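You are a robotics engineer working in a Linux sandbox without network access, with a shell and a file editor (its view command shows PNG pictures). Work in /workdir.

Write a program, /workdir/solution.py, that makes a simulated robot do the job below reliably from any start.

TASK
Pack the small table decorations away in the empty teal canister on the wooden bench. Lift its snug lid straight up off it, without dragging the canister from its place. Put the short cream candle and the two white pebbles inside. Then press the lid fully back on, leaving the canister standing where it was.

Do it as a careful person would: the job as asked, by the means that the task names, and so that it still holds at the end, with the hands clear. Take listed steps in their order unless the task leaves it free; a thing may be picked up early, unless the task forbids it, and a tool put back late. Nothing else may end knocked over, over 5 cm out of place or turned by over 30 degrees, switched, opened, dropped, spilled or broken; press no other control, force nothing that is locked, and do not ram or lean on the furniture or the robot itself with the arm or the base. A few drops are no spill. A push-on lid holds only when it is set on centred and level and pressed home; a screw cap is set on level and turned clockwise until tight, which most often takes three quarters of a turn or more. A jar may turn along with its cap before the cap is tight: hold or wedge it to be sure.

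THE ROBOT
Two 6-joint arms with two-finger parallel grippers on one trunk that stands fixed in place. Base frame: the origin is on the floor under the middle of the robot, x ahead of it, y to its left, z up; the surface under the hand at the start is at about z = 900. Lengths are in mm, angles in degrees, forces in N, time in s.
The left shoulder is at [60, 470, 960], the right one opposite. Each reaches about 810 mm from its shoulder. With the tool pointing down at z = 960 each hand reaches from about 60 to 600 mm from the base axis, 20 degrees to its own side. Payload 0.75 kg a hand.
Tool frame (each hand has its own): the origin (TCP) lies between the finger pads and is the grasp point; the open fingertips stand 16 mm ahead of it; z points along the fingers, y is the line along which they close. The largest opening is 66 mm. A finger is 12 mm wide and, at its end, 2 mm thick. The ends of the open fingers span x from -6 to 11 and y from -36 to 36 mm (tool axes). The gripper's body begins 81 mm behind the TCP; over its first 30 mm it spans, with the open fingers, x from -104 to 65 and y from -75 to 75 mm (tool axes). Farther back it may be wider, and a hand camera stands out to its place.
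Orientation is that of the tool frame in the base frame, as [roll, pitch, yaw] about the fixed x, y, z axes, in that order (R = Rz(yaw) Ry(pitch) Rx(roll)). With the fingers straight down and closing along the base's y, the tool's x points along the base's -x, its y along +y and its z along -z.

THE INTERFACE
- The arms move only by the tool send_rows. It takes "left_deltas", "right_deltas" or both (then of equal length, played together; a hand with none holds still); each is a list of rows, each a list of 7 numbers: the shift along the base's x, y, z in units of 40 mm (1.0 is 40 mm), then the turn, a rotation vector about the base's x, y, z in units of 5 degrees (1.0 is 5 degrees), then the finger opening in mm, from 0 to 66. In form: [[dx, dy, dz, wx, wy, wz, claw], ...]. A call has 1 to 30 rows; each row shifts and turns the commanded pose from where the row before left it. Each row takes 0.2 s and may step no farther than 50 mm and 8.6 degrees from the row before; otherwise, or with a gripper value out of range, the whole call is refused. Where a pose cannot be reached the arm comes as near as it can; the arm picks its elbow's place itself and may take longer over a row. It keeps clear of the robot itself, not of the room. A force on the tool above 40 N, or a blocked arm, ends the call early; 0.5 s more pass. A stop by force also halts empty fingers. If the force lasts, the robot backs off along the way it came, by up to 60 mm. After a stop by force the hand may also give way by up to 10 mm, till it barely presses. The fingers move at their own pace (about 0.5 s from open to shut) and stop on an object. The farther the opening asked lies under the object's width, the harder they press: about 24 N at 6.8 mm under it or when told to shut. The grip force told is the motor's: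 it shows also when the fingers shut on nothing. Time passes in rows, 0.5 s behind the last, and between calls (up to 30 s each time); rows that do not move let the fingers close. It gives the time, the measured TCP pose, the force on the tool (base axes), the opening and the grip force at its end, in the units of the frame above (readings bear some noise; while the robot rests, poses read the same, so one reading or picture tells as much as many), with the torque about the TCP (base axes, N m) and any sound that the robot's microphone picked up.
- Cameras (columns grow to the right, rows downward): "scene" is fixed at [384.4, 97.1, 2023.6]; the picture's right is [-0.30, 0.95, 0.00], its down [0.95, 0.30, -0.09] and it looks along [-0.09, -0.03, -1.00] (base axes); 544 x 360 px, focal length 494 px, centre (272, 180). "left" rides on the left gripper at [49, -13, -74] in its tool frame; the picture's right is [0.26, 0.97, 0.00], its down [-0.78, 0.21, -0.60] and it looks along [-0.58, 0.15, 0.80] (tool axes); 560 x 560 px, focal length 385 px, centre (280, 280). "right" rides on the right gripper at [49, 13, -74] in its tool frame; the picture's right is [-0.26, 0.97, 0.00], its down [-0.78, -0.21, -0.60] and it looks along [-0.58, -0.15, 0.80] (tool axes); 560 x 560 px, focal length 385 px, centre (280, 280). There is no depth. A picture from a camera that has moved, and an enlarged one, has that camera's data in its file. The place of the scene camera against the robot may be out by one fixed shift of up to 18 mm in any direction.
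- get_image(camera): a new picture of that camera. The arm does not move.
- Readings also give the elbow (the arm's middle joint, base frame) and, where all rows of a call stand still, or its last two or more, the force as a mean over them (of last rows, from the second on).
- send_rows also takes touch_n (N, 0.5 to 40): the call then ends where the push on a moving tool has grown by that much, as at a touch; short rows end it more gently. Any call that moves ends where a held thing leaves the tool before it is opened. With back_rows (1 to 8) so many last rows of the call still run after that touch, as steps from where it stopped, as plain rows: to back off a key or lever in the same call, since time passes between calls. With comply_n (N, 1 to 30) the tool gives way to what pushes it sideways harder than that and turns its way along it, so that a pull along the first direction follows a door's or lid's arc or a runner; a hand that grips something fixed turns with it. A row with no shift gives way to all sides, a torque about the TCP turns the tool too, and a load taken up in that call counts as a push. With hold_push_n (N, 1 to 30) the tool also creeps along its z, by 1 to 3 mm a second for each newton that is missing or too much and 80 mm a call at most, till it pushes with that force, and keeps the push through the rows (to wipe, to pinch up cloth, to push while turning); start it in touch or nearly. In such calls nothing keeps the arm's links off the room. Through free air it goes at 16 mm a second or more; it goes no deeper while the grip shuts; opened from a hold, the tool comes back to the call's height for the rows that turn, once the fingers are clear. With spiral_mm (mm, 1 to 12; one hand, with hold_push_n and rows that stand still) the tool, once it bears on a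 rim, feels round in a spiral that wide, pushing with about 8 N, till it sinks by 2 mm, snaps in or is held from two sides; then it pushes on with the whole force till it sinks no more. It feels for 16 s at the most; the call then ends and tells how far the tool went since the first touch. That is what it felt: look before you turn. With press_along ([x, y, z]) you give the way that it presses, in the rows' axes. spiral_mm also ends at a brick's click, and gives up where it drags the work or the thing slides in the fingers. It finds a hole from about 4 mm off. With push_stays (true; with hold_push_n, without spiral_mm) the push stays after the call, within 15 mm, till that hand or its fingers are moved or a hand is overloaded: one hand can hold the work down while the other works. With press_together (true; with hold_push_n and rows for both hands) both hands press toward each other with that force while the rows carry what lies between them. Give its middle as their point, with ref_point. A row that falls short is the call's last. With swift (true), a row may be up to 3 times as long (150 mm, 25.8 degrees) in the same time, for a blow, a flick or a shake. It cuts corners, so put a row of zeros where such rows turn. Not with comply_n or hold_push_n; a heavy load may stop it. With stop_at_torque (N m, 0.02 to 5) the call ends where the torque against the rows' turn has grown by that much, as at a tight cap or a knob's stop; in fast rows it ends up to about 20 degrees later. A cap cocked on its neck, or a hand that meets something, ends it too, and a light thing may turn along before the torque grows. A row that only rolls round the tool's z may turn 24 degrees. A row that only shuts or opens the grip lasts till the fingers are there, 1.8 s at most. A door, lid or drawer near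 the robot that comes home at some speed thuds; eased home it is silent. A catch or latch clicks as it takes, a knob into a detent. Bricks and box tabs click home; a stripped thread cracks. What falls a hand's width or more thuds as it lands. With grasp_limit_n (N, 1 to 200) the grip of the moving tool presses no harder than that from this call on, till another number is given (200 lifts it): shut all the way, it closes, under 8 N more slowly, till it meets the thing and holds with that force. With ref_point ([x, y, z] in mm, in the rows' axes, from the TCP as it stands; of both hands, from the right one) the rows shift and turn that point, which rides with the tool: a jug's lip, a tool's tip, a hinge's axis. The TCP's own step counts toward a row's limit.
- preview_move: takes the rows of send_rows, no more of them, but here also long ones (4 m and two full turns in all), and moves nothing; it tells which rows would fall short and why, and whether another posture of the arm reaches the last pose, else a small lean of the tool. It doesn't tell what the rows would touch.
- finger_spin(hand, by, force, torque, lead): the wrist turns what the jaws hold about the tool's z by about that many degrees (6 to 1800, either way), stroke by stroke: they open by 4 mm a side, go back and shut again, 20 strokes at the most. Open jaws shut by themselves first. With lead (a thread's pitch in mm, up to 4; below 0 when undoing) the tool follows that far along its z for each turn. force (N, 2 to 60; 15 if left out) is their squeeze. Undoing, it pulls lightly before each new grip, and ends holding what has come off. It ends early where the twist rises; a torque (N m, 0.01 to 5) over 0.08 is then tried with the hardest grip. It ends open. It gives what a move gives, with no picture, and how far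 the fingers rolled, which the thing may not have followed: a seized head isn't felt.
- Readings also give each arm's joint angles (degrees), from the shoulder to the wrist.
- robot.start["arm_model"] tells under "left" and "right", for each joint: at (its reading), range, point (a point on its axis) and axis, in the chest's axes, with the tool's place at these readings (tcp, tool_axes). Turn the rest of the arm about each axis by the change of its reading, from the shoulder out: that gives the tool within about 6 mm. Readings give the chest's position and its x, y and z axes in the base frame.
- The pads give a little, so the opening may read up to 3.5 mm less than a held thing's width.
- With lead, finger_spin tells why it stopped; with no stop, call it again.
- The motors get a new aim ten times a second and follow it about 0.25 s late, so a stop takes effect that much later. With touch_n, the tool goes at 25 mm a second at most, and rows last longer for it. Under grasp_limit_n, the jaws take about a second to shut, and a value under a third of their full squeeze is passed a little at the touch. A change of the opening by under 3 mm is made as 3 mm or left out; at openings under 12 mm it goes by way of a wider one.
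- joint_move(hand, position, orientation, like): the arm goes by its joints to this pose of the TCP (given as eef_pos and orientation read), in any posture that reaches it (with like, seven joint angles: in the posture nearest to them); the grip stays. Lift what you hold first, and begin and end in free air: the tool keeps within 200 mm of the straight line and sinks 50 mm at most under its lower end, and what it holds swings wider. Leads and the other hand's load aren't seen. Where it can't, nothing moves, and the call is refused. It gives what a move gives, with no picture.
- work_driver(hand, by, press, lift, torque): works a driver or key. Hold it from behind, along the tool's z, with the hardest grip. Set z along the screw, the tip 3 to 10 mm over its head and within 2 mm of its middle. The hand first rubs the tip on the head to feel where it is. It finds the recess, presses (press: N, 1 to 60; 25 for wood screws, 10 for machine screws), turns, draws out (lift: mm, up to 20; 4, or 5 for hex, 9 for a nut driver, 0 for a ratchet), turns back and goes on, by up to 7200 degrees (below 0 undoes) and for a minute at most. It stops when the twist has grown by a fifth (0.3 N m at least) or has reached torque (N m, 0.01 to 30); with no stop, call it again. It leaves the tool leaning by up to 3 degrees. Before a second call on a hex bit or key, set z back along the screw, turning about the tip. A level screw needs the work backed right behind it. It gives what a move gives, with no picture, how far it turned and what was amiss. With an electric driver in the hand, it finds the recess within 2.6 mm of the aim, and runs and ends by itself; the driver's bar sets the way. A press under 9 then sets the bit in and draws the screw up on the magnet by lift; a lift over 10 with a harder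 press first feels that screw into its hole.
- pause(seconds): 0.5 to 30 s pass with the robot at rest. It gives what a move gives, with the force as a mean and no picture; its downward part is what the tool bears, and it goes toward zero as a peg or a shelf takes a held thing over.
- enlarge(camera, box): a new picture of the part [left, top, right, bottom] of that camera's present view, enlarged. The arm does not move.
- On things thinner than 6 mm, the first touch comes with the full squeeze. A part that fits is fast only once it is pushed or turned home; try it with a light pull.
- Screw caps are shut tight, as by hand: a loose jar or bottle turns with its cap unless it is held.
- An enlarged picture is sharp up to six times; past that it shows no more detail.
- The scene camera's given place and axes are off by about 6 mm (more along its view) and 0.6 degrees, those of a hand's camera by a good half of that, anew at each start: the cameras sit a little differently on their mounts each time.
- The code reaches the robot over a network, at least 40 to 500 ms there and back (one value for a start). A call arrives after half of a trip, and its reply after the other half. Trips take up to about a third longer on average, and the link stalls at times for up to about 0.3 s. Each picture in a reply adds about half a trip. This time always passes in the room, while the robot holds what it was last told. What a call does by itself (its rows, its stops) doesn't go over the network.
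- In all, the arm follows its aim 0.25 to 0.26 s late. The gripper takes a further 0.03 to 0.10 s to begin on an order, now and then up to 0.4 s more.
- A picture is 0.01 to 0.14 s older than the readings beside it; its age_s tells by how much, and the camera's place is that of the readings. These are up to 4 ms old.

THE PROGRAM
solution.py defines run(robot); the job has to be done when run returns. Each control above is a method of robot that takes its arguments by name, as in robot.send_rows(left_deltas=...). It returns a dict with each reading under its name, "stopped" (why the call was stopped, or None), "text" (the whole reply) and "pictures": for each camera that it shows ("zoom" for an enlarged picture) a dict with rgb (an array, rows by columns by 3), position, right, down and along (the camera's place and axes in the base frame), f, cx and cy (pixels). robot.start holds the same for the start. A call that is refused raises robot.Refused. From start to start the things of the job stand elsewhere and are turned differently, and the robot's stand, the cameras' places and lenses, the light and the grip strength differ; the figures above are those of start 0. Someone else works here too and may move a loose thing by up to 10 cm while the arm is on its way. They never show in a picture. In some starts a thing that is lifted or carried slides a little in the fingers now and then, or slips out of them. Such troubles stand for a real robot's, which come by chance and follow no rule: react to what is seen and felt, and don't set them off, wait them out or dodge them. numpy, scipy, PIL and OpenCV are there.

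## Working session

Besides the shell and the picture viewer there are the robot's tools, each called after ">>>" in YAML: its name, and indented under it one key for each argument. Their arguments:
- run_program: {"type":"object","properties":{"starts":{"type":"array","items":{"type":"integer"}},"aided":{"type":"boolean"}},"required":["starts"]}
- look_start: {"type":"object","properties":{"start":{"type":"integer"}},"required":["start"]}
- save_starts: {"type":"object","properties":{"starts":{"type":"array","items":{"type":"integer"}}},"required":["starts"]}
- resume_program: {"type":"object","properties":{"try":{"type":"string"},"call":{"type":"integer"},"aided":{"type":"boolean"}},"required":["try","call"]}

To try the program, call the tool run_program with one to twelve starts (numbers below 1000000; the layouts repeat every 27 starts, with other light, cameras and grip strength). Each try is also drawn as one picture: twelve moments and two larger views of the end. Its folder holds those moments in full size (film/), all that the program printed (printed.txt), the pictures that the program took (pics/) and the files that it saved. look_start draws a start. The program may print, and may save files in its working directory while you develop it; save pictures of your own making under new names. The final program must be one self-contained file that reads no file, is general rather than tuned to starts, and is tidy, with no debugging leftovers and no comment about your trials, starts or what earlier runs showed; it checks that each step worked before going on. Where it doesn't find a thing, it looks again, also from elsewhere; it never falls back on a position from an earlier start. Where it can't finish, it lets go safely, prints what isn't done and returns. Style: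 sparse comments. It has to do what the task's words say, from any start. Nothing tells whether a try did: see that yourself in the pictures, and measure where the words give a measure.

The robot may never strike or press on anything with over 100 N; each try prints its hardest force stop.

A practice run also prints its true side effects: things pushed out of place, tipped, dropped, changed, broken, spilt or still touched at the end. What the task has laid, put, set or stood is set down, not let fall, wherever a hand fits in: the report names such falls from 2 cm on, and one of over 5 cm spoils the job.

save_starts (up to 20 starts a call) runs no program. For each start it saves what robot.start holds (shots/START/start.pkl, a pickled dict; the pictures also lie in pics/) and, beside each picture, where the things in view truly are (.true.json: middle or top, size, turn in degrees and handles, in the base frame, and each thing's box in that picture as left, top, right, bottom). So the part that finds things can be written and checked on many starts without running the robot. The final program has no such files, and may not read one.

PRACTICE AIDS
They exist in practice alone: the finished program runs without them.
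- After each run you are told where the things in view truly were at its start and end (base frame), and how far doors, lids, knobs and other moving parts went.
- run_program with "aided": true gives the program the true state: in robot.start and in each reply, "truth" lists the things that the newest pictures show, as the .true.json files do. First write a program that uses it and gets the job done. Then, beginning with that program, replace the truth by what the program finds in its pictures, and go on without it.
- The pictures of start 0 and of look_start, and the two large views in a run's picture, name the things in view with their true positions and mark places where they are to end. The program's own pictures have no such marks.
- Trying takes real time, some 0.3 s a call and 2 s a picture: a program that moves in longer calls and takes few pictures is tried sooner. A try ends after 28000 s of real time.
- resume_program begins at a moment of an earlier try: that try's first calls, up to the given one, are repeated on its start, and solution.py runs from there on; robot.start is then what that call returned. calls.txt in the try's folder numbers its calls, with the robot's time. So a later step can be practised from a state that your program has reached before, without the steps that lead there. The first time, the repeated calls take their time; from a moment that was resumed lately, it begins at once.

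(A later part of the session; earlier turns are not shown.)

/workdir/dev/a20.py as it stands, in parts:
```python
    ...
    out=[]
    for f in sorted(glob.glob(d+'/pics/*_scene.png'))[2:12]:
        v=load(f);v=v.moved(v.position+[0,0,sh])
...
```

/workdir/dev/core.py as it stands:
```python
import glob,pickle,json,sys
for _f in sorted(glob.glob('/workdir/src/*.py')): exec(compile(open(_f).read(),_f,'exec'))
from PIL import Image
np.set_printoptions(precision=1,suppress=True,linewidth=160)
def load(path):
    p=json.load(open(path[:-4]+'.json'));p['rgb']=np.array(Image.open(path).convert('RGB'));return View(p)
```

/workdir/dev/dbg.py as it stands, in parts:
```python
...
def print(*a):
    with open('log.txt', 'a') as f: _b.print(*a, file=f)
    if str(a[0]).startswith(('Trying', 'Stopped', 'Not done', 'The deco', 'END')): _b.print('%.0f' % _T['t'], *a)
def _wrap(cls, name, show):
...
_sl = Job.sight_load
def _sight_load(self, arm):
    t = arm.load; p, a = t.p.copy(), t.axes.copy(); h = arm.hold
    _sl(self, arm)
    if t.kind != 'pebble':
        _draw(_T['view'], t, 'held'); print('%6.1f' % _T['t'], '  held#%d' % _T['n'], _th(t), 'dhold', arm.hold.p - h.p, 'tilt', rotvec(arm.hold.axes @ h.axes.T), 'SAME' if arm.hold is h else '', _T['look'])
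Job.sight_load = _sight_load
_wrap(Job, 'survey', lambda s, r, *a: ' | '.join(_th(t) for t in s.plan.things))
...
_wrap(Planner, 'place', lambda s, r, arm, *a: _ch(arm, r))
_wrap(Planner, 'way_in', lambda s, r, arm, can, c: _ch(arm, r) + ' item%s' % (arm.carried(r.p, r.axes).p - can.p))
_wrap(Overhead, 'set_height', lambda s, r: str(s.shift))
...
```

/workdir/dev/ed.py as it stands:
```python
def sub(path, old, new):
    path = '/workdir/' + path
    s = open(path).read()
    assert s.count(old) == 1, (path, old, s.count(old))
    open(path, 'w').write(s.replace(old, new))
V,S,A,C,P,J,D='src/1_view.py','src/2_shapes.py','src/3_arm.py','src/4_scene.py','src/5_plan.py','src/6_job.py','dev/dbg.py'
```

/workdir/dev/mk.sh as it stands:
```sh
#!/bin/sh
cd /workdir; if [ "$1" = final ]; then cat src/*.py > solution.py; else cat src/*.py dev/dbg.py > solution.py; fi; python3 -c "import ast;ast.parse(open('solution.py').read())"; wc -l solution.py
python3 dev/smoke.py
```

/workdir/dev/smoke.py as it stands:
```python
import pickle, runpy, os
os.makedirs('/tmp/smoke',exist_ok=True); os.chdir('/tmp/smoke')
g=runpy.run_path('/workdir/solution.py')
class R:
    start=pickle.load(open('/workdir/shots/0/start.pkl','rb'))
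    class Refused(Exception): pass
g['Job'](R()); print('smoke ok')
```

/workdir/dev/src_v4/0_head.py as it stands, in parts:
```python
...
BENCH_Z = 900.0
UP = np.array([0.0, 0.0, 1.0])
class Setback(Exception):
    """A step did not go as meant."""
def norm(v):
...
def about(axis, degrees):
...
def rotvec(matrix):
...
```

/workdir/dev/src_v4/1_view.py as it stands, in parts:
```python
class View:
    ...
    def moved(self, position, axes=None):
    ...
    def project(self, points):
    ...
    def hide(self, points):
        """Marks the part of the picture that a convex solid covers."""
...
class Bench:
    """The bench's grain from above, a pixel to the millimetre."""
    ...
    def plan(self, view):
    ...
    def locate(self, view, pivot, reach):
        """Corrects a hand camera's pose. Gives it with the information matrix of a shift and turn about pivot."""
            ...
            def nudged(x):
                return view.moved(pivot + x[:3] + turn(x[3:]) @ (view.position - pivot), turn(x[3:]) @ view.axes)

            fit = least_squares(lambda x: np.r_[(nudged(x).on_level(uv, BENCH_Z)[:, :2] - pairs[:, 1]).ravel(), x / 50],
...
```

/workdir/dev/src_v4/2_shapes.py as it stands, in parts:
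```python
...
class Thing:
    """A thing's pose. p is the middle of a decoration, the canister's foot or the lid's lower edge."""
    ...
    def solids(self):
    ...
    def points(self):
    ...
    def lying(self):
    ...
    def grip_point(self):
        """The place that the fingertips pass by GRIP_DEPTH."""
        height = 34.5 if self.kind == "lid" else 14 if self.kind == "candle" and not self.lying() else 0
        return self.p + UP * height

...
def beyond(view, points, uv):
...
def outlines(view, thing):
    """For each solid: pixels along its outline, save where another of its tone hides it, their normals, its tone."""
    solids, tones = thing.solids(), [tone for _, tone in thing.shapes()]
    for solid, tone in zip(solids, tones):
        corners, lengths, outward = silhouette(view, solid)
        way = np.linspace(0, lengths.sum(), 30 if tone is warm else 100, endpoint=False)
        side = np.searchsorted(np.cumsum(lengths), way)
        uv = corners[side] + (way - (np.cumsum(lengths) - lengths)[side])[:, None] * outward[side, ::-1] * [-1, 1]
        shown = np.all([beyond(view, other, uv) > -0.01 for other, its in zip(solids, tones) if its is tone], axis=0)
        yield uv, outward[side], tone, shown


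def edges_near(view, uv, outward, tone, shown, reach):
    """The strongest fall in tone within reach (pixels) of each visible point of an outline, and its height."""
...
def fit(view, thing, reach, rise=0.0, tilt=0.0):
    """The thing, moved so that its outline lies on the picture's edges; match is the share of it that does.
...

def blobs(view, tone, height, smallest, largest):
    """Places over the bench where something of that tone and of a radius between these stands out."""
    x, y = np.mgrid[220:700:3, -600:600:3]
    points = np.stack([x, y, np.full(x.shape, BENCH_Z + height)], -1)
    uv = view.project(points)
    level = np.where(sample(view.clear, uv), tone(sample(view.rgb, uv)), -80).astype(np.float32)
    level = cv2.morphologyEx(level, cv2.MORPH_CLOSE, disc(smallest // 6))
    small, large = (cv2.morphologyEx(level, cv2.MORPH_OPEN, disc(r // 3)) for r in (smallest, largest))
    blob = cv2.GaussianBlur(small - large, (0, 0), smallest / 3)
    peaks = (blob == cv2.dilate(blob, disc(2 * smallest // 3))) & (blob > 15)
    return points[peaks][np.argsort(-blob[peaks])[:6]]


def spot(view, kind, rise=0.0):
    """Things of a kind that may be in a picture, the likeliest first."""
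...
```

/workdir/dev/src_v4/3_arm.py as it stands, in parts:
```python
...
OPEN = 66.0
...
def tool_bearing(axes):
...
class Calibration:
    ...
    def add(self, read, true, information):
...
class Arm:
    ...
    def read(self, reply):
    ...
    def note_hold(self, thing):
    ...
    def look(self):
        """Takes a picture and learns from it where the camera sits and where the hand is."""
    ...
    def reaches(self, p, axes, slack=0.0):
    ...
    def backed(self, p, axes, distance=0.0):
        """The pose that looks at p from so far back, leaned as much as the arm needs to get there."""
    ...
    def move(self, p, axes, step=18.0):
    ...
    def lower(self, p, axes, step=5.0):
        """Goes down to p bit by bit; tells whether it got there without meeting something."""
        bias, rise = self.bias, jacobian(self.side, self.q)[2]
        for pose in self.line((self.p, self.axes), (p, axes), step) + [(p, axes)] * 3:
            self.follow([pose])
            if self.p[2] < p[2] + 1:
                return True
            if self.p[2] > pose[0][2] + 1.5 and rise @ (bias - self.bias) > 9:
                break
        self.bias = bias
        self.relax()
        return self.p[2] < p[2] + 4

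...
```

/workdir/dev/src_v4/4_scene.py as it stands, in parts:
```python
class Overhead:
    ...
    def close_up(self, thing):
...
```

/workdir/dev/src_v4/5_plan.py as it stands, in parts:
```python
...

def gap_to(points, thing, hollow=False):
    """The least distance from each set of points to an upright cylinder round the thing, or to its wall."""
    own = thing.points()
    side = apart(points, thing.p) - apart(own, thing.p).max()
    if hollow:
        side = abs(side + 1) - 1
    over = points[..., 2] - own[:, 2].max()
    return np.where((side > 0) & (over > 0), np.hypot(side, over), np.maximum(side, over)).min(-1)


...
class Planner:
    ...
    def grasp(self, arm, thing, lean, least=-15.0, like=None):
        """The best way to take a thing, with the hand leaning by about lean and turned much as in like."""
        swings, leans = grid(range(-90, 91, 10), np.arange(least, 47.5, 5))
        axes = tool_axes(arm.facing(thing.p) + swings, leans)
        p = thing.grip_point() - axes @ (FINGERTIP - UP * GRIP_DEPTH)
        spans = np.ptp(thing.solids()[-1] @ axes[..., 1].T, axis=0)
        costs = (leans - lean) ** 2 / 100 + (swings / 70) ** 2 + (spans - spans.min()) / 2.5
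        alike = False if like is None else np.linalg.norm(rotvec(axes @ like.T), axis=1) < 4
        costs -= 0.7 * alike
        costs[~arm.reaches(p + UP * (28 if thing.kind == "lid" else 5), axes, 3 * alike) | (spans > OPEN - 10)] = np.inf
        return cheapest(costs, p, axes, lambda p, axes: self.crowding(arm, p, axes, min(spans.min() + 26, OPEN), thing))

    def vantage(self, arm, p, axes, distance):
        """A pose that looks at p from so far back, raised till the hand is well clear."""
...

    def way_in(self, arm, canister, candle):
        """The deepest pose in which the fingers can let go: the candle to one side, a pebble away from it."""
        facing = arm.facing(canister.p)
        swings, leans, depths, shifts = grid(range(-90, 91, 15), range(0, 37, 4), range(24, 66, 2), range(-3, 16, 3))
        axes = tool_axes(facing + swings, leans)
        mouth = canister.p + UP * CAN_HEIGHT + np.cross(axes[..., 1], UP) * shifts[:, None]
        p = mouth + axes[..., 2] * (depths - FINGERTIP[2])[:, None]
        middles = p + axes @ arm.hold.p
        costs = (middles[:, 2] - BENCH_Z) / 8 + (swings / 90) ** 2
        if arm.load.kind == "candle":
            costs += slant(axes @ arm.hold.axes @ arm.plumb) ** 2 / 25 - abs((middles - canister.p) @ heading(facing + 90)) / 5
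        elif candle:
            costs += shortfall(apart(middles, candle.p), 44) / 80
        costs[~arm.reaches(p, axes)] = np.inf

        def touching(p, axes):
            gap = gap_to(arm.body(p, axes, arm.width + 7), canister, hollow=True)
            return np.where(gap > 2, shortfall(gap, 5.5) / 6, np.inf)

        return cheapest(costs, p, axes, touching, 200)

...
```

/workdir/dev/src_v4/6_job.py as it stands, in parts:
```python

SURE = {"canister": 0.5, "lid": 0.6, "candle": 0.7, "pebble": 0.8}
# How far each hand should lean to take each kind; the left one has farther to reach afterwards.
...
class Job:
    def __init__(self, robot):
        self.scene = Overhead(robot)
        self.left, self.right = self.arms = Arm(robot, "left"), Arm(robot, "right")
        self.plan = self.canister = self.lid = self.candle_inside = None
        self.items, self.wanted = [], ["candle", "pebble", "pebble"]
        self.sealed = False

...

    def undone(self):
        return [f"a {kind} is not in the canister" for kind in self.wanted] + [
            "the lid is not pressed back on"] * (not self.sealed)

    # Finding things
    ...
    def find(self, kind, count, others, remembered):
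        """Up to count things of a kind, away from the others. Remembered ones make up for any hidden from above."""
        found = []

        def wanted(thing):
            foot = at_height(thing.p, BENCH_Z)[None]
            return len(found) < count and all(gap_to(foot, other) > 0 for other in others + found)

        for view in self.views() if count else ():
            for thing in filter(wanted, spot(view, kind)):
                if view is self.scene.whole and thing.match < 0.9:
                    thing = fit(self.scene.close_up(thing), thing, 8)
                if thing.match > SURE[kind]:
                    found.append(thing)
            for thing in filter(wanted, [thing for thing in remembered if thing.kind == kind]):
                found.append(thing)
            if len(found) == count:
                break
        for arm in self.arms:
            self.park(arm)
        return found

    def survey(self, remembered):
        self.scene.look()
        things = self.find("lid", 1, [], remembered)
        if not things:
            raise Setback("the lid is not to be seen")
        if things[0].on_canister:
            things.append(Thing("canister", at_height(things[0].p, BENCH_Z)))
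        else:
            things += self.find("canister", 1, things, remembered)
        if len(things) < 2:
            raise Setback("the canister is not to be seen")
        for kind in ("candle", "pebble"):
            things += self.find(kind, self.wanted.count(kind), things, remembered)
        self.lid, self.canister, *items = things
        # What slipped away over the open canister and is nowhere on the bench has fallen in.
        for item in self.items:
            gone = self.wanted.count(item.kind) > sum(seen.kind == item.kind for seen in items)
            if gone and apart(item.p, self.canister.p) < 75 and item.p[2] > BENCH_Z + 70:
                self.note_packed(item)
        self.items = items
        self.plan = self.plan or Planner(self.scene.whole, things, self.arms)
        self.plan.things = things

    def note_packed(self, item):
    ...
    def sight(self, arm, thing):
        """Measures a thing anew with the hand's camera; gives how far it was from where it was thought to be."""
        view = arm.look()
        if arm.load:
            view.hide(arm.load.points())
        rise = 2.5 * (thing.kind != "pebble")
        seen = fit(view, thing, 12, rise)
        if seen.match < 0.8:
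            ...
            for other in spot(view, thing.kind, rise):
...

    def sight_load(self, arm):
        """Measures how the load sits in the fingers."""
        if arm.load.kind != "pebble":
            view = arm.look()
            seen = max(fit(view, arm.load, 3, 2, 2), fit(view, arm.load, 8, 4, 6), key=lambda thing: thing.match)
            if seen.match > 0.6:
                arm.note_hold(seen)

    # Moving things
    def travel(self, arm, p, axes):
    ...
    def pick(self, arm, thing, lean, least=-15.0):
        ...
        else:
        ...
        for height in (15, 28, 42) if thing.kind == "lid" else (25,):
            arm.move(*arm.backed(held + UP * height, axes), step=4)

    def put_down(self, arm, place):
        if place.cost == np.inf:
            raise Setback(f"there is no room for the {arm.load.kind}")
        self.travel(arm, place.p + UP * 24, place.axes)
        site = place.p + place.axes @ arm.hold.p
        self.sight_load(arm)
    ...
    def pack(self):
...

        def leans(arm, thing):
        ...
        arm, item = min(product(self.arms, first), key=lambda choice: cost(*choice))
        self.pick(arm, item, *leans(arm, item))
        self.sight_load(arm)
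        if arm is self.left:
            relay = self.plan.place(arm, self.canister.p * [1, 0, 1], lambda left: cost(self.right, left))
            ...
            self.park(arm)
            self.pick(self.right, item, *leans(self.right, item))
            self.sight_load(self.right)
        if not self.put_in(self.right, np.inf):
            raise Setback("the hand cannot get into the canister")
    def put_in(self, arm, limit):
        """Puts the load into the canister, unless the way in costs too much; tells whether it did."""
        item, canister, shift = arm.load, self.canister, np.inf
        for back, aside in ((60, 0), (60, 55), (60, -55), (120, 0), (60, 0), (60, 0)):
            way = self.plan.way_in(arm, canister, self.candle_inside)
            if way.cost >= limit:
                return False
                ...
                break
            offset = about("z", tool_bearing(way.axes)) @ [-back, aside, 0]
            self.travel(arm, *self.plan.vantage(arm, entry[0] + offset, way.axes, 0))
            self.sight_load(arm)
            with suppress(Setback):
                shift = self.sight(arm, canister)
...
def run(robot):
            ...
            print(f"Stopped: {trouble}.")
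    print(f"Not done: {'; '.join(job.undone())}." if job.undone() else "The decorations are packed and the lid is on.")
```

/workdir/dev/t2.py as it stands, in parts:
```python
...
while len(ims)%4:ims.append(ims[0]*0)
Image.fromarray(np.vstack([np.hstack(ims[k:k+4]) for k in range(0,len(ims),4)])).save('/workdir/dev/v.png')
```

```bash
cd /workdir; cat > dev/a23.py <<'EOF'
import sys; sys.path.insert(0,'/workdir/dev')
from core import *
import re,os
from multiprocessing import Pool
def one(d):
    out=[d]
    log=open(d+'/log.txt').read()
    sh=np.array([float(v) for v in re.search(r'set_height \[(.*?)\]',log).group(1).split()])
    fs=sorted(glob.glob(d+'/pics/*.png'))
    tiles=[]
    for f in fs:
        if 'left' in f and not os.path.basename(f).startswith('000'): break
        if 'zoom' in f: tiles.append(f)
    vs=[load(f) for f in tiles[1:]]
    vs=[v.moved(v.position+sh) for v in vs]
    b=Bench(vs)
    n=0
    for f in fs:
        if ('left' in f or 'right' in f):
            v=load(f)
            if v.position[2]<1190 or os.path.basename(f).startswith('000'): continue
            # sweep pictures only: camera looks nearly the same way
            r=b.locate(v,v.position,75)
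            if not r: continue
            v=r[0]; n+=1
            if n>18: break
            for kind in ('candle','pebble'):
                for t in spot(v,kind):
                    if t.match>0.6: out.append('%s %s%s %s m%.2f d%.0f'%(os.path.basename(f),kind,'~'*int(t.lying()),t.p,t.match,norm(t.p-v.position)))
    return '\n'.join(out)
with Pool(4) as p:
    for s in p.imap(one,sys.argv[1:]): print(s)
EOF
nproc; time python3 dev/a23.py runs/027_start3 runs/027_start1 runs/027_start16 runs/027_start18
```

```text
2
runs/027_start3
009_left.png candle [376.  312.2 930. ] m0.88 d364
099_left.png pebble [413.6 117.1 910.5] m1.00 d356
104_left.png pebble [401.3 241.  910.5] m1.00 d311
110_right.png pebble [400.8 241.  910.5] m1.00 d490
110_right.png pebble [413.8 118.6 910.5] m0.71 d419
125_left.png pebble [413.6 117.1 910.5] m1.00 d354
130_left.png pebble [401.3 241.  910.5] m1.00 d311
136_right.png pebble [400.9 241.3 910.5] m1.00 d493
136_right.png pebble [413.8 118.5 910.5] m0.77 d422
151_left.png pebble [413.6 117.1 910.5] m1.00 d356
156_left.png pebble [401.3 241.  910.5] m1.00 d310
162_right.png pebble [400.8 241.4 910.5] m1.00 d493
162_right.png pebble [413.8 118.5 910.5] m0.74 d422
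runs/027_start1
249_left.png pebble [532.6  84.7 910.5] m1.00 d433
259_right.png pebble [531.8  86.1 910.5] m0.73 d470
263_right.png pebble [ 671.  -577.5  910.5] m0.61 d490
333_left.png pebble [ 675.9 -269.8  910.5] m0.62 d600
345_right.png pebble [ 665.  -578.6  910.5] m0.65 d488
runs/027_start16
012_right.png candle [443.5 145.3 930. ] m0.79 d454
012_right.png pebble [499.1  15.5 910.5] m1.00 d421
083_left.png pebble [368.4  79.9 910.5] m1.00 d340
090_left.png pebble [368.4  79.8 910.5] m1.00 d340
092_left.png pebble [499.4  16.2 910.5] m1.00 d353
101_right.png pebble [368.4  80.7 910.5] m1.00 d374
104_right.png pebble [499.3  16.  910.5] m1.00 d362
150_left.png pebble [499.5  16.1 910.5] m1.00 d350
161_right.png pebble [499.2  15.8 910.5] m1.00 d360
runs/027_start18
128_left.png pebble [410.1  26.2 910.5] m1.00 d364
128_left.png pebble [421.7 156.2 910.5] m0.96 d367
131_left.png pebble [410.2  26.5 910.5] m1.00 d325
134_left.png pebble [421.2 157.3 910.5] m1.00 d351
139_right.png pebble [410.1  26.1 910.5] m1.00 d374
139_right.png pebble [421.7 158.7 910.5] m1.00 d439
141_right.png pebble [410.1  26.1 910.5] m1.00 d342
179_left.png pebble [421.5 156.4 910.5] m0.94 d367
184_left.png pebble [421.3 157.3 910.5] m1.00 d350
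188_right.png pebble [421.7 158.7 910.5] m1.00 d442
real	1m15.900s
user	2m25.802s
sys	0m3.305s
```

```bash
cd /workdir; cat dev/t1.py; python3 - <<'EOF'
import glob,re,collections
r=collections.defaultdict(list)
for f in sorted(glob.glob('runs/02[0-8]*/log.txt')+glob.glob('runs/02[0-5]*/printed.txt')):
    for l in open(f):
        if ' survey ' in l:
            for m in re.finditer(r'(lid|canister|candle~?|pebble) \[(.*?)\] m([\d.]+)',l):
                if float(m.group(3))>0: r[m.group(1)].append((float(m.group(3)),f.split('/')[1]))
for k,v in r.items():
    v.sort(); seen=set(); o=[]
    for m,f in v:
        if f not in seen: seen.add(f); o.append((m,f))
    print(k,len(v),o[:9])
EOF
```

```text
exec(open('/workdir/dev/core.py').read())
sys.path.insert(0,'/workdir/dev');from tab import truth
import time
for s in range(20):
    st=pickle.load(open(f'/workdir/shots/{s}/start.pkl','rb'));v=View(st['pictures']['scene']);T=truth(s);t0=time.time()
    print(s,end=' ')
    for kind in ('lid','candle','pebble'):
        tt=[np.array(t['centre']) for t in T if t['name']==kind.replace('lid','canister')]
        for f in spot(v,kind):
            d=min([f.p[:2]-t[:2] for t in tt],key=norm) if tt else f.p[:2]
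            print(f"| {kind[:4]}{'~' if f.lying() else ''} {f.match:.2f} {d.round(0) if norm(d)<40 else 'XX'+str(f.p[:2].round())}",end=' ')
            if kind=='lid':print('z%.0f'%f.p[2],end=' ')
    print('%.1fs'%(time.time()-t0))
lid 221 [(0.73, '026_start0'), (0.73, '028_start28'), (0.75, '025_start4'), (0.75, '026_start4'), (0.8, '028_start33'), (0.87, '020_start9'), (0.87, '024_start9'), (0.9, '028_start36'), (0.91, '028_start30')]
candle 87 [(0.71, '028_start30'), (0.72, '020_start8'), (0.75, '025_start4'), (0.77, '028_start36'), (0.78, '028_start28'), (0.79, '028_start33'), (0.91, '020_start9'), (0.91, '021_start0'), (0.91, '024_start18')]
pebble 273 [(0.85, '027_start3'), (0.87, '027_start5'), (0.97, '028_start30'), (0.99, '025_start0'), (1.0, '020_start14'), (1.0, '020_start17'), (1.0, '020_start6'), (1.0, '020_start7'), (1.0, '020_start8')]
canister 165 [(0.51, '025_start4'), (0.55, '020_start8'), (0.55, '026_start4'), (0.57, '028_start28'), (0.6, '028_start35'), (0.61, '023_start10'), (0.61, '028_start30'), (0.63, '028_start33'), (0.64, '024_start18')]
candle~ 15 [(0.71, '027_start3'), (0.78, '025_start4'), (0.97, '025_start15'), (1.0, '025_start0'), (1.0, '027_start1')]
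```

```bash
cd /workdir; cat > dev/a24.py <<'EOF'
import sys; sys.path.insert(0,'/workdir/dev')
from core import *
import re,os
ims=[]
for d in sys.argv[1:]:
    log=open(d+'/log.txt').read() if os.path.exists(d+'/log.txt') else open(d+'/printed.txt').read()
    sh=np.array([float(v) for v in re.search(r'set_height \[(.*?)\]',log).group(1).split()])
    sv=[l for l in log.splitlines() if ' survey lid' in l][1]
    th={}
    for m in re.finditer(r'(lid|canister|candle~?|pebble) \[(.*?)\] m([\d.]+)',sv): th[m.group(1)]=(np.array([float(v) for v in m.group(2).split()]),m.group(3))
    fs=sorted(glob.glob(d+'/pics/*_scene.png'))
    f=fs[3]; n=int(os.path.basename(f)[:3])
    v=load(f); v=v.moved(v.position+sh)
    zs=[g for g in sorted(glob.glob(d+'/pics/*_zoom.png')) if n<int(os.path.basename(g)[:3])<n+7]
    row=[]
    for kind in ('canister','candle'):
        if kind not in th: row.append(np.zeros((300,300,3),np.uint8)); continue
        t=Thing(kind,th[kind][0])
        views=[v]+[load(g) for g in zs]
        views=[v]+[w.moved(w.position+sh) for w in views[1:]]
        best=min(views[1:],key=lambda w:norm(w.project(t.points()).mean(0)-[272,180]),default=v)
        if norm(best.project(t.points()).mean(0)-[272,180])>150: best=v
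        s=fit(best,t,8); s0=fit(v,t,8)
        im=best.rgb.copy()
        for o in outlines(best,s):
            sc=best.f/norm(s.p-best.position); slack=max(.9,1.1*sc)
            uv,h=edges_near(best,*o,2.5*slack)
            miss=abs(beyond(best,s.solids()[0],uv))
            for q,hh,mm in zip(uv,h,miss): cv2.circle(im,tuple(np.round(q).astype(int)),1,(0,255,0) if mm<slack and hh>15 else (255,0,0) if hh>15 else (0,0,255),-1)
        c=best.project(s.points()); c0=(c.min(0)+c.max(0))/2; r=np.ptp(c,axis=0).max()*0.7
        im=cv2.warpAffine(im,np.array([[150/r,0,150-c0[0]*150/r],[0,150/r,150-c0[1]*150/r]]),(300,300))
        cv2.putText(im,'%s %.2f %.2f'%(d[5:],s0.match,s.match),(3,15),0,0.5,(255,0,255),1)
        row.append(im)
    ims.append(np.vstack(row))
Image.fromarray(np.hstack(ims)).save('dev/v.png')
EOF
python3 dev/a24.py runs/028_start30 runs/028_start36 runs/028_start28 runs/028_start33 runs/028_start35
```

```text
(no output)
```

View /workdir/dev/v.png

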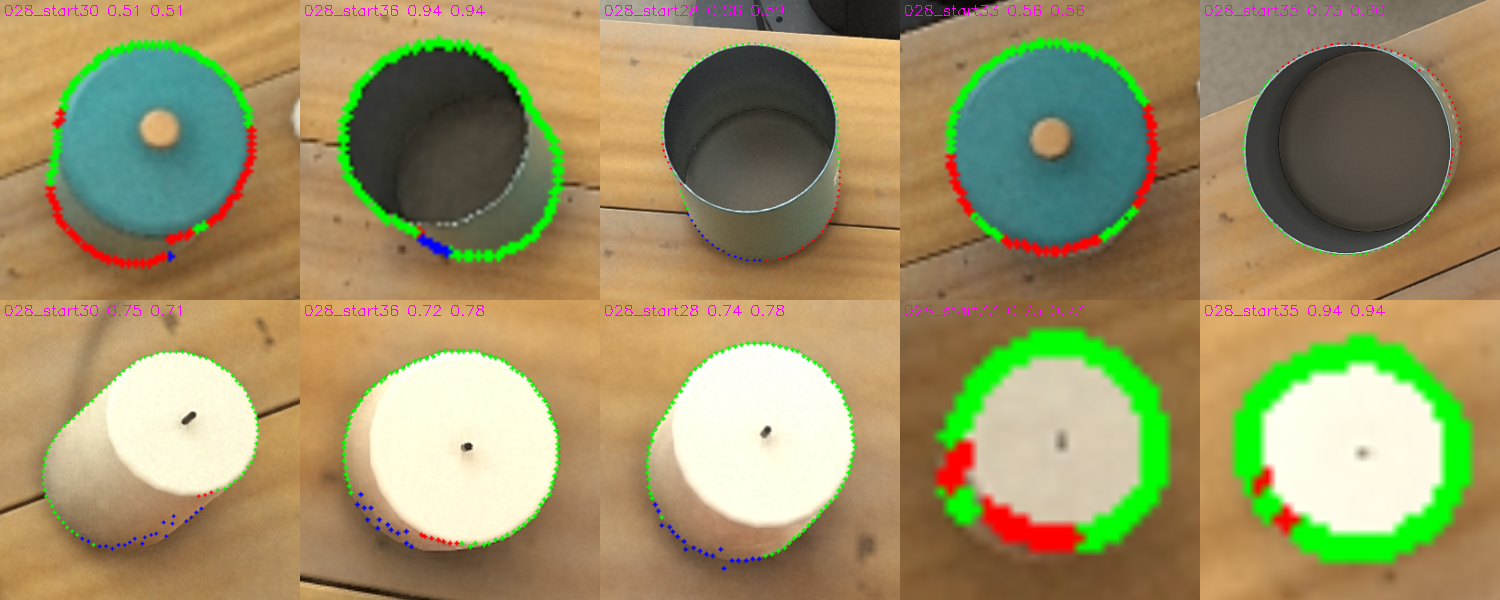

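```bash
cd /workdir; python3 dev/t1.py | cut -c1-260
```

```text
0 | lid 0.78 [-1.  9.] z1021 | cand 0.89 [1. 9.] | cand~ 0.46 XX[485. 607.] | pebb 1.00 [-2.  9.] | pebb 1.00 [-0.  8.] | pebb 0.53 XX[472. 365.] 1.9s
1 | lid 0.96 [-15.  -2.] z1021 | cand 1.00 [-14.  -1.] | cand~ 0.63 XX[305. 159.] | cand~ 0.59 XX[ 309. -620.] | pebb 1.00 [-15.  -2.] | pebb 1.00 [-16.  -1.] | pebb 0.53 XX[568. 177.] | pebb 0.47 XX[224. 612.] 1.6s
2 | lid 1.00 [11.  4.] z1021 | cand 1.00 [13. 11.] | cand~ 0.47 XX[206. 591.] | cand~ 0.46 XX[349. 555.] | pebb 1.00 [12.  8.] | pebb 1.00 [ 8. 10.] | pebb 0.56 XX[ 573. -553.] | pebb 0.52 XX[488. 248.] | pebb 0.48 XX[230. 609.] 1.9s
3 | lid 0.99 [-8. -0.] z1021 | cand 0.99 [-16.  -2.] | cand~ 0.46 XX[ 210. -612.] | pebb 1.00 [-15.  -2.] | pebb 1.00 [-12.  -1.] | pebb 0.63 XX[ 645. -450.] | pebb 0.55 XX[ 557. -447.] | pebb 0.51 XX[393. 334.] 1.8s
4 | lid 0.93 [ -6. -10.] z1021 | cand 0.78 [-1. -9.] | cand~ 0.50 XX[632. 600.] | cand~ 0.49 XX[ 598. -324.] | pebb 1.00 [ -3. -10.] | pebb 1.00 [-3. -8.] | pebb 0.67 XX[ 604. -554.] | pebb 0.52 XX[487. 240.] 1.7s
5 | lid 0.96 [ 2. -6.] z1021 | cand 1.00 [ 1. -4.] | cand~ 0.66 XX[340. 536.] | cand~ 0.45 XX[635. 276.] | pebb 1.00 [ 0. -3.] | pebb 1.00 [-1. -5.] | pebb 0.52 XX[435.  29.] 1.8s
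6 | lid 0.98 [  5. -10.] z1021 | cand 0.97 [ 6. -8.] | cand~ 0.58 XX[586. 607.] | cand~ 0.47 XX[486. 594.] | pebb 1.00 [ 4. -8.] | pebb 1.00 [ 4. -8.] | pebb 0.51 XX[601. 598.] | pebb 0.51 XX[460.  91.] 1.9s
7 | lid 0.99 [1. 4.] z1021 | cand 1.00 [3. 7.] | pebb 1.00 [2. 6.] | pebb 1.00 [2. 7.] | pebb 0.52 XX[ 693. -474.] | pebb 0.51 XX[503. 414.] 2.1s
8 | lid 0.96 [-8. 18.] z1021 | cand 0.77 [-6. 21.] | cand~ 0.47 XX[ 635. -127.] | pebb 1.00 [-6. 23.] | pebb 1.00 [-7. 19.] | pebb 0.53 XX[424. 192.] | pebb 0.52 XX[649. -47.] 1.6s
9 | lid 0.77 XX[ 485. -154.] z1021 | cand 0.89 [ -4. -12.] | cand~ 0.46 XX[699. -68.] | pebb 1.00 [ -4. -12.] | pebb 1.00 [ -4. -13.] | pebb 0.53 XX[592. 230.] | pebb 0.49 XX[335. 111.] 1.6s
10 | lid 1.00 [-16. -12.] z1021 | cand 0.94 [-12.  -8.] | cand~ 0.52 XX[ 672. -349.] | pebb 1.00 [-14.  -6.] | pebb 1.00 [-15.  -8.] | pebb 0.52 XX[484. 286.] 1.6s
11 | lid 0.97 [  8. -13.] z1021 | cand 1.00 [ 13. -12.] | cand~ 0.57 XX[ 648. -221.] | pebb 1.00 [  9. -12.] | pebb 1.00 [  9. -13.] | pebb 0.52 XX[454. 324.] | pebb 0.51 XX[279. 467.] 2.0s
12 | lid 0.76 [-24.  -0.] z1021 | lid 0.55 [ 24. -13.] z900 | cand 1.00 [-25.  -3.] | cand~ 0.48 XX[ 565. -307.] | cand 0.47 XX[461. 496.] | cand~ 0.46 XX[377. 565.] | pebb 1.00 [-27.  -4.] | pebb 1.00 [-25.  -4.] | pebb 0.70 XX[ 617. -604.] | pebb 0.64 XX[ 54
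13 | lid 0.97 [ 8. -4.] z1021 | cand 1.00 [ 8. -3.] | cand~ 0.47 XX[217. 208.] | pebb 1.00 [ 7. -3.] | pebb 1.00 [ 7. -4.] | pebb 0.55 XX[ 691. -546.] | pebb 0.51 XX[532. 184.] 1.9s
14 | lid 1.00 [3. 9.] z1021 | cand 1.00 [ 3. 14.] | pebb 1.00 [ 1. 12.] | pebb 1.00 [ 1. 13.] | pebb 0.52 XX[476. 167.] 1.7s
15 | lid 0.99 [  6. -10.] z1021 | cand 1.00 [ 5. -7.] | cand 0.47 XX[470. 540.] | pebb 1.00 [ 4. -9.] | pebb 1.00 [ 4. -6.] | pebb 0.57 XX[ 567. -572.] | pebb 0.54 XX[449.  94.] | pebb 0.54 XX[ 655. -593.] 2.5s
16 | lid 0.60 [8. 4.] z1021 | cand 0.98 [6. 1.] | pebb 1.00 [7. 1.] | pebb 1.00 [5. 1.] | pebb 0.74 XX[243. 295.] | pebb 0.53 XX[455. 135.] | pebb 0.51 XX[ 704. -255.] 1.7s
17 | lid 0.83 [-7.  6.] z1021 | cand 0.97 [-5.  6.] | pebb 1.00 [-8.  4.] | pebb 1.00 [-6.  5.] | pebb 0.52 XX[376. 303.] 2.5s
18 | lid 0.93 [17. 10.] z1021 | cand 0.91 [18. 16.] | cand~ 0.57 XX[206. 602.] | cand~ 0.50 XX[ 650. -530.] | pebb 1.00 [16. 12.] | pebb 1.00 [16. 14.] | pebb 0.62 XX[ 631. -527.] | pebb 0.53 XX[487. 284.] 2.1s
19 | lid 0.97 [ 9. -2.] z1021 | cand 0.99 [8. 0.] | pebb 1.00 [ 7. -1.] | pebb 1.00 [6. 1.] | pebb 0.50 XX[444. -23.] 2.6s
```

```bash
cd /workdir; grep -B6 -A1 "fingers missed" runs/028_start33/log.txt runs/027_start5/log.txt | cut -c1-220 | head -40; python3 - <<'EOF'
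import glob,re
import numpy as np
o=[]
for f in sorted(glob.glob('runs/02[5-8]*/log.txt')):
    L=open(f).read().splitlines()
    for i,l in enumerate(L):
        m=re.search(r'lower to \[(.*?)\] off \[(.*?)\] (.*)',l)
        if m:
            z=float(m.group(1).split()[2]); off=[float(v) for v in m.group(2).split()]
            nxt=L[i+1] if i+1<len(L) else ''
            if 'set_grip 0 ' in nxt or 'set_grip' in nxt and z<1000 and off[2]>3.9: 
                if off[2]>0.9: print(f.split('/')[1],'z',z,'off',off,[round(float(v)-z,1) for v in m.group(3).split()][-7:])
                o.append(off)
print(len(o),np.mean(o,0),np.std(o,0))
EOF
```

```text
runs/028_start33/log.txt-   0.0 set_height [ 0.   0.  13.9]
runs/028_start33/log.txt-   0.0 survey lid [ 356.5  -18.1 1021. ] m0.81 | canister [356.5 -18.1 900. ] m0.00 | candle [428.6  87.4 930. ] m0.79 | pebble [263.3 119.4 910.5] m1.00 yaw69 sz[35.  28.6] | pebble [343.4  99.3
runs/028_start33/log.txt-  12.7   sight#1 right lid [ 357.2  -17.7 1022.9] m0.96 d [0.8 0.4 1.9] reg[-4.9  5.5 -2. ]
runs/028_start33/log.txt-  15.3   sight#2 right lid [ 357.2  -17.9 1023.1] m0.94 d [-0.  -0.2  0.2] reg[ 0.1  0.3 -0.1]
runs/028_start33/log.txt-  25.8    lower to [ 356.8  -18.9 1068.5] off [ 0.7 -0.1  5.4] 1094.5 1091.9 1082.4 1080.9 1076.4 1073.5 1070.3 1070.2 1070.1 1069.9 1073.9
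runs/028_start33/log.txt-  27.0 set_grip 44 -> 44.0 z1074.4
runs/028_start33/log.txt:   !! pick the fingers missed the lid
runs/028_start33/log.txt:Trying again: the fingers missed the lid.
runs/028_start33/log.txt-  49.3 survey lid [ 356.5  -18.1 1021. ] m0.80 | canister [356.5 -18.1 900. ] m0.00 | candle [428.6  87.4 930. ] m0.80 | pebble [263.3 119.4 910.5] m1.00 yaw69 sz[34.9 28.5] | pebble [344.5  99.1
--
runs/027_start5/log.txt-Trying again: the candle slipped out of the fingers.
runs/027_start5/log.txt- 150.4 survey lid [ 406.  -324.4  900. ] m1.00 | canister [ 426.3 -134.1  900. ] m1.00 | pebble [489.8  68.3 910.5] m1.00 yaw102 sz[39.2 26.1] | pebble [322.   94.5 910.5] m1.00 yaw159 sz[35.7 30.
runs/027_start5/log.txt- 160.0   sight#9 right pebble [323.6  95.4 910.5] m0.77 yaw171 sz[38.4 31.3] d [1.6 0.9 0. ] reg[0.1 0.1 0.1]
runs/027_start5/log.txt- 162.8   sight#10 right pebble [324.4  95.7 910.5] m0.69 yaw163 sz[38.4 31.2] d [0.9 0.3 0. ] reg[ 0.1  0.  -0. ]
runs/027_start5/log.txt- 174.3    lower to [322.8  94.5 921.2] off [1.3 2.  6.4] 946.0 942.3 938.9 934.5 929.4 922.7 922.9 923.1 925.2 924.0 927.6
runs/027_start5/log.txt- 175.6 set_grip 58 -> 58.0 z929.1
runs/027_start5/log.txt:   !! pick the fingers missed the pebble
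runs/027_start5/log.txt:Trying again: the fingers missed the pebble.
runs/027_start5/log.txt- 184.8 survey lid [ 405.9 -324.4  900. ] m1.00 | canister [ 426.3 -134.2  900. ] m1.00 | pebble [489.8  68.3 910.5] m1.00 yaw102 sz[39.1 26.1] | pebble [322.   94.5 910.5] m1.00 yaw159 sz[35.7 30.
027_start5 z 921.2 off [1.3, 2.0, 6.4] [8.2, 1.5, 1.7, 1.9, 4.0, 2.8, 6.4]
028_start28 z 1068.7 off [0.0, 0.2, 1.0] [7.8, 8.4, 7.4, 1.9, 1.1, 1.1, 1.0]
028_start28 z 944.9 off [0.3, 1.1, 1.0] [7.1, 4.5, 2.0, 1.4, 1.1, 1.0, 1.0]
028_start30 z 945.4 off [0.7, -0.1, 1.0] [17.7, 11.1, 8.0, 5.4, 1.2, 1.0, 1.0]
028_start33 z 945.0 off [1.6, 0.4, 1.7] [9.2, 4.3, 1.7, 1.5, 1.5, 1.4, 1.7]
028_start35 z 945.0 off [-0.2, 0.5, 1.0] [26.8, 21.5, 17.8, 13.7, 9.4, 4.2, 1.0]
028_start36 z 945.3 off [1.3, 0.4, 1.5] [9.0, 4.7, 1.5, 2.0, 1.3, 1.3, 1.4]
028_start39 z 921.2 off [-0.4, 1.3, 1.2] [9.4, 4.0, 1.4, 1.4, 1.5, 1.3, 1.2]
107 [-0.05046729  0.05794393 -0.10186916] [0.64610607 0.74945929 1.21069852]
```

```bash
cd /workdir; python3 - <<'EOF'
import sys; sys.path.insert(0,'/workdir/dev')
from ed import *
sub(S,'else 14 if self.kind == "candle"','else 20 if self.kind == "candle"')
sub(S,'''way = np.linspace(0, lengths.sum(), 30 if tone is warm else 100, endpoint=False)''',
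 '''count = 30 if tone is warm else int(np.clip(lengths.sum() / 5, 100, 300))
        way = np.linspace(0, lengths.sum(), count, endpoint=False)''')
sub(S,'np.mgrid[220:700:3, -600:600:3]','np.mgrid[220:670:3, -600:600:3]')
sub(A,'if self.p[2] < p[2] + 1:','if self.p[2] < p[2] + 2:')
sub(P,'''def gap_to(points''','''def alike(axes, like):
    return like is not None and np.linalg.norm(rotvec(axes @ like.T), axis=-1) < 4


def gap_to(points''')
sub(P,'''        alike = False if like is None else np.linalg.norm(rotvec(axes @ like.T), axis=1) < 4
        costs -= 0.7 * alike
        costs[~arm.reaches(p + UP * (28 if thing.kind == "lid" else 5), axes, 3 * alike) | (spans > OPEN - 10)] = np.inf
''','''        same = alike(axes, like)
        costs -= 0.7 * same
        costs[~arm.reaches(p + UP * (28 if thing.kind == "lid" else 5), axes, 3 * same) | (spans > OPEN - 10)] = np.inf
''')
sub(P,'def way_in(self, arm, canister, candle):','def way_in(self, arm, canister, candle, like):')
sub(P,'''costs = (middles[:, 2] - BENCH_Z) / 8 + (swings / 90) ** 2
''','''costs = (middles[:, 2] - BENCH_Z) / 8 + (swings / 90) ** 2 - 1.0 * alike(axes, like)
''')
sub(J,'''SURE = {"canister": 0.5, "lid": 0.6, "candle": 0.7, "pebble": 0.8}''','''SURE = {"canister": 0.5, "lid": 0.6, "candle": 0.6, "pebble": 0.8}''')
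sub(J,'''                    thing = fit(self.scene.close_up(thing), thing, 8)
                if thing.match > SURE[kind]:''','''                    thing = best_of(thing, fit(self.scene.close_up(thing), thing, 8))
                if thing.match > SURE[kind] + 0.15 * thing.lying():''')
sub(S,'''def blobs(view''','''def best_of(*things):
    return max(things, key=lambda thing: thing.match)


def blobs(view''')
sub(J,'''        view = arm.look()
        if arm.load:
            view.hide(arm.load.points())
        rise =''','''        view = self.sight_load(arm)
        rise =''')
sub(J,'''        """Measures how the load sits in the fingers."""
        if arm.load.kind != "pebble":
            view = arm.look()
            seen = max(fit(view, arm.load, 3, 2, 2), fit(view, arm.load, 8, 4, 6), key=lambda thing: thing.match)
            if seen.match > 0.6:
                arm.note_hold(seen)
''','''        """Takes a picture with the hand's camera and measures how any load sits in the fingers."""
        view = arm.look()
        if arm.load and arm.load.kind != "pebble":
            seen = best_of(fit(view, arm.load, 3, 2, 2), fit(view, arm.load, 8, 6, 8))
            if seen.match > 0.6:
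                arm.note_hold(seen)
        if arm.load:
            view.hide(arm.load.points())
        return view
''')
sub(J,'''            arm.move(*arm.backed(held + UP * height, axes), step=4)
''','''            arm.move(*arm.backed(held + UP * height, axes), step=4)
        if thing.kind == "candle":
            depth = arm.hold.p[2]
            self.sight_load(arm)
            if arm.hold.p[2] > depth + 6:
                raise Setback("the candle has slid down in the fingers")
''')
sub(J,'''        self.pick(arm, item, *leans(arm, item))
        self.sight_load(arm)
''','''        self.pick(arm, item, *leans(arm, item))
''')
sub(J,'''            self.pick(self.right, item, *leans(self.right, item))
            self.sight_load(self.right)
''','''            self.pick(self.right, item, *leans(self.right, item))
''')
sub(J,'''        item, canister, shift = arm.load, self.canister, np.inf
        for back, aside in ((60, 0), (60, 55), (60, -55), (120, 0), (60, 0), (60, 0)):
            way = self.plan.way_in(arm, canister, self.candle_inside)
''','''        item, canister, axes, shift = arm.load, self.canister, None, np.inf
        for back, aside in ((0, 0), (15, 0), (60, 55), (60, -55), (120, 0), (0, 0), (0, 0)):
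            way = self.plan.way_in(arm, canister, self.candle_inside, axes)
''')
sub(J,'''            offset = about("z", tool_bearing(way.axes)) @ [-back, aside, 0]
            self.travel(arm, *self.plan.vantage(arm, entry[0] + offset, way.axes, 0))
            self.sight_load(arm)
''','''            axes = way.axes
            offset = about("z", tool_bearing(axes)) @ [-back, aside, 0]
            self.travel(arm, *self.plan.vantage(arm, entry[0] + offset, axes, 0))
''')
sub(J,'''        self.items, self.wanted = [], ["candle", "pebble", "pebble"]
''','''        self.items, self.wanted, self.doubtful = [], ["candle", "pebble", "pebble"], []
''')
sub(J,'''    def undone(self):
        return [f"a {kind} is not in the canister" for kind in self.wanted] + [
            "the lid is not pressed back on"] * (not self.sealed)
''','''    def report(self):
        lines = [f"Not done: a {kind} is not in the canister." for kind in self.wanted]
        lines += [f"Not sure: a {kind} slipped away over the canister and was not seen again." for kind in self.doubtful]
        lines += [] if self.sealed else ["Not done: the lid is not pressed back on."]
        return "\\n".join(lines) or "The decorations are packed and the lid is on."
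''')
sub(J,'''                self.note_packed(item)
        self.items = items''','''                self.note_packed(item)
                self.doubtful.append(item.kind)
        self.items = items''')
sub(J,'''    print(f"Not done: {'; '.join(job.undone())}." if job.undone() else "The decorations are packed and the lid is on.")''','''    print(job.report())''')
sub(D,'''    t = arm.load; p, a = t.p.copy(), t.axes.copy(); h = arm.hold
    _sl(self, arm)
    if t.kind != 'pebble':''','''    t = arm.load; h = arm.hold
    v = _sl(self, arm)
    if t and t.kind != 'pebble':''')
sub(D,'''Job.sight_load = _sight_load''','''    return v
Job.sight_load = _sight_load''')
sub(D,'lambda s, r, arm, can, c:','lambda s, r, arm, can, c, like:')
sub(D,"'Not done',","'Not ',")
EOF
dev/mk.sh
```

```text
1331 solution.py
smoke ok
```

>>> run_program:
  starts: [1,4,8,12,16,33]

```text
start 1: the program ran to its end; ended at 393 s after 263 calls; force stops 0; side effects: none; picture: runs/029_start1/film.png
truly, at the start (base frame, mm): canister middle [460.0, -49.0, 967.0], turned -162.0 degrees; candle middle [567.0, 165.0, 934.0], turned 51.0 degrees; pebble middle [546.0, 86.0, 910.0], turned 38.0 degrees; pebble middle [488.0, 114.0, 911.0], turned -174.0 degrees
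truly, at the end (base frame, mm): canister middle [460.0, -49.0, 967.0], turned -162.0 degrees; candle middle [453.0, -65.0, 926.0], turned -96.0 degrees; pebble middle [435.0, -29.0, 918.0], turned 172.0 degrees; pebble middle [467.0, -16.0, 917.0], turned 151.0 degrees
393 The decorations are packed and the lid is on.
393 END t 393.1 cpu 40

start 4: the program ran to its end; ended at 488 s after 253 calls; force stops 1, the hardest at 40 N; side effects: none; picture: runs/029_start4/film.png
truly, at the start (base frame, mm): canister middle [359.0, -47.0, 967.0], turned 82.0 degrees; candle middle [494.0, 245.0, 934.0], turned 8.0 degrees; pebble middle [498.0, 129.0, 910.0], turned -61.0 degrees; pebble middle [419.0, 267.0, 911.0], turned -174.0 degrees; ramekin middle [640.0, -500.0, 923.0], turned -90.0 degrees; dip dish middle [630.0, 620.0, 915.0], turned -90.0 degrees; lid middle [359.0, -47.0, 1043.0], turned 82.0 degrees; sponge middle [640.0, -630.0, 916.0]
truly, at the end (base frame, mm): canister middle [360.0, -48.0, 967.0], turned 83.0 degrees; candle middle [357.0, -75.0, 938.0], turned -55.0 degrees; pebble middle [389.0, -59.0, 914.0], turned -82.0 degrees; pebble middle [330.0, -30.0, 920.0], turned 113.0 degrees; ramekin middle [640.0, -500.0, 923.0], turned -90.0 degrees; sponge middle [640.0, -630.0, 916.0]; lid middle [360.0, -48.0, 1043.0], turned 86.0 degrees; dip dish middle [630.0, 620.0, 915.0], turned -90.0 degrees
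341 Trying again: the right arm was stopped: stopped in row 1 (right hand): the force on the tool passed its limit at 40 N (the readings are from after the stop); the commanded pose is now the measured one.
488 The decorations are packed and the lid is on.
488 END t 488.2 cpu 41

start 8: the program ran to its end; ended at 265 s after 187 calls; force stops 0; side effects: none; picture: runs/029_start8/film.png
truly, at the start (base frame, mm): canister middle [399.0, -59.0, 967.0], turned -176.0 degrees; candle middle [435.0, 152.0, 934.0], turned -84.0 degrees; pebble middle [501.0, 88.0, 910.0], turned 25.0 degrees; pebble middle [420.0, 301.0, 911.0], turned -71.0 degrees; lid middle [399.0, -59.0, 1043.0], turned -176.0 degrees
truly, at the end (base frame, mm): canister middle [400.0, -60.0, 967.0], turned -176.0 degrees; candle middle [418.0, -74.0, 938.0], turned -77.0 degrees; pebble middle [378.0, -79.0, 914.0], turned -18.0 degrees; pebble middle [383.0, -32.0, 919.0], turned -18.0 degrees; lid middle [400.0, -60.0, 1043.0], turned -164.0 degrees; ramekin middle [690.0, -500.0, 923.0], turned -90.0 degrees
265 The decorations are packed and the lid is on.
265 END t 265.0 cpu 31

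start 12: the program ran to its end; ended at 368 s after 229 calls; force stops 0; side effects: none; picture: runs/029_start12/film.png
truly, at the start (base frame, mm): canister middle [299.0, -142.0, 967.0], turned 6.0 degrees; candle middle [378.0, 123.0, 934.0], turned -109.0 degrees; pebble middle [470.0, 69.0, 910.0], turned -119.0 degrees; pebble middle [356.0, 192.0, 911.0], turned -176.0 degrees; lid middle [299.0, -142.0, 1043.0], turned 6.0 degrees; fifth drink can ring pull middle [595.0, 652.0, 1014.0], turned to -0.0 degrees (shut 0.0, open 100.0); dip dish middle [580.0, 520.0, 915.0], turned -90.0 degrees; drink can middle [590.0, 650.0, 958.0], turned -70.0 degrees; ramekin middle [590.0, -600.0, 923.0], turned -90.0 degrees
truly, at the end (base frame, mm): canister middle [297.0, -143.0, 967.0], turned 7.0 degrees; pebble middle [327.0, -142.0, 914.0], turned 16.0 degrees; lid middle [297.0, -143.0, 1043.0], turned 6.0 degrees; dip dish middle [580.0, 520.0, 915.0], turned -90.0 degrees; fifth drink can ring pull middle [595.0, 652.0, 1014.0], turned to -0.0 degrees (shut 0.0, open 100.0); drink can middle [590.0, 650.0, 958.0], turned -70.0 degrees; ramekin middle [590.0, -600.0, 923.0], turned -90.0 degrees
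truly, parts that move: fifth drink can ring pull turns from 0 (shut) to 100 (open) degrees: -0 at the start, -0 to -0 on the way, -0 at the end
368 The decorations are packed and the lid is on.
368 END t 367.9 cpu 36

start 16: the program ran to its end; ended at 383 s after 229 calls; force stops 0; side effects: none; picture: runs/029_start16/film.png
truly, at the start (base frame, mm): canister middle [335.0, -55.0, 967.0], turned 27.0 degrees; candle middle [432.0, 146.0, 934.0], turned 174.0 degrees; pebble middle [488.0, 20.0, 910.0], turned -127.0 degrees; pebble middle [358.0, 83.0, 911.0], turned -1.0 degrees; fifth drink can ring pull middle [595.0, 652.0, 1014.0], turned to -0.0 degrees (shut 0.0, open 100.0); dip dish middle [580.0, 520.0, 915.0], turned -90.0 degrees; drink can middle [590.0, 650.0, 958.0], turned -70.0 degrees; ramekin middle [590.0, -600.0, 923.0], turned -90.0 degrees; lid middle [335.0, -55.0, 1043.0], turned 27.0 degrees
truly, at the end (base frame, mm): canister middle [334.0, -56.0, 967.0], turned 27.0 degrees; pebble middle [328.0, -26.0, 921.0], turned -49.0 degrees; ramekin middle [590.0, -600.0, 923.0], turned -90.0 degrees; lid middle [334.0, -56.0, 1043.0], turned 28.0 degrees; dinner plate middle [650.0, 320.0, 912.0], turned -90.0 degrees
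truly, parts that move: fifth drink can ring pull turns from 0 (shut) to 100 (open) degrees: -0 at the start, -0 to -0 on the way, -0 at the end
383 The decorations are packed and the lid is on.
383 END t 382.8 cpu 37

start 33: the program ran to its end; ended at 270 s after 193 calls; force stops 0; side effects: none; picture: runs/029_start33/film.png
truly, at the start (base frame, mm): canister middle [362.0, -14.0, 967.0], turned 95.0 degrees; candle middle [433.0, 89.0, 934.0], turned -21.0 degrees; pebble middle [350.0, 101.0, 910.0], turned -129.0 degrees; pebble middle [271.0, 121.0, 911.0], turned 65.0 degrees; ramekin middle [590.0, -500.0, 923.0], turned -90.0 degrees; dip dish middle [580.0, 620.0, 915.0], turned -90.0 degrees; sponge middle [590.0, -630.0, 916.0]; fifth drink can ring pull middle [595.0, 752.0, 1014.0], turned to -0.0 degrees (shut 0.0, open 100.0); dinner plate middle [650.0, 420.0, 912.0], turned -90.0 degrees; drink can middle [590.0, 750.0, 958.0], turned -70.0 degrees
truly, at the end (base frame, mm): canister middle [360.0, -15.0, 967.0], turned 97.0 degrees; candle middle [356.0, 0.0, 926.0], turned -20.0 degrees; pebble middle [393.0, -1.0, 916.0], turned -80.0 degrees; pebble middle [380.0, -43.0, 915.0], turned -133.0 degrees; ramekin middle [590.0, -500.0, 923.0], turned -90.0 degrees; sponge middle [590.0, -630.0, 916.0]; dinner plate middle [650.0, 420.0, 912.0], turned -90.0 degrees
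truly, parts that move: fifth drink can ring pull turns from 0 (shut) to 100 (open) degrees: -0 at the start, -0 to -0 on the way, -0 at the end
270 The decorations are packed and the lid is on.
270 END t 270.1 cpu 36
```

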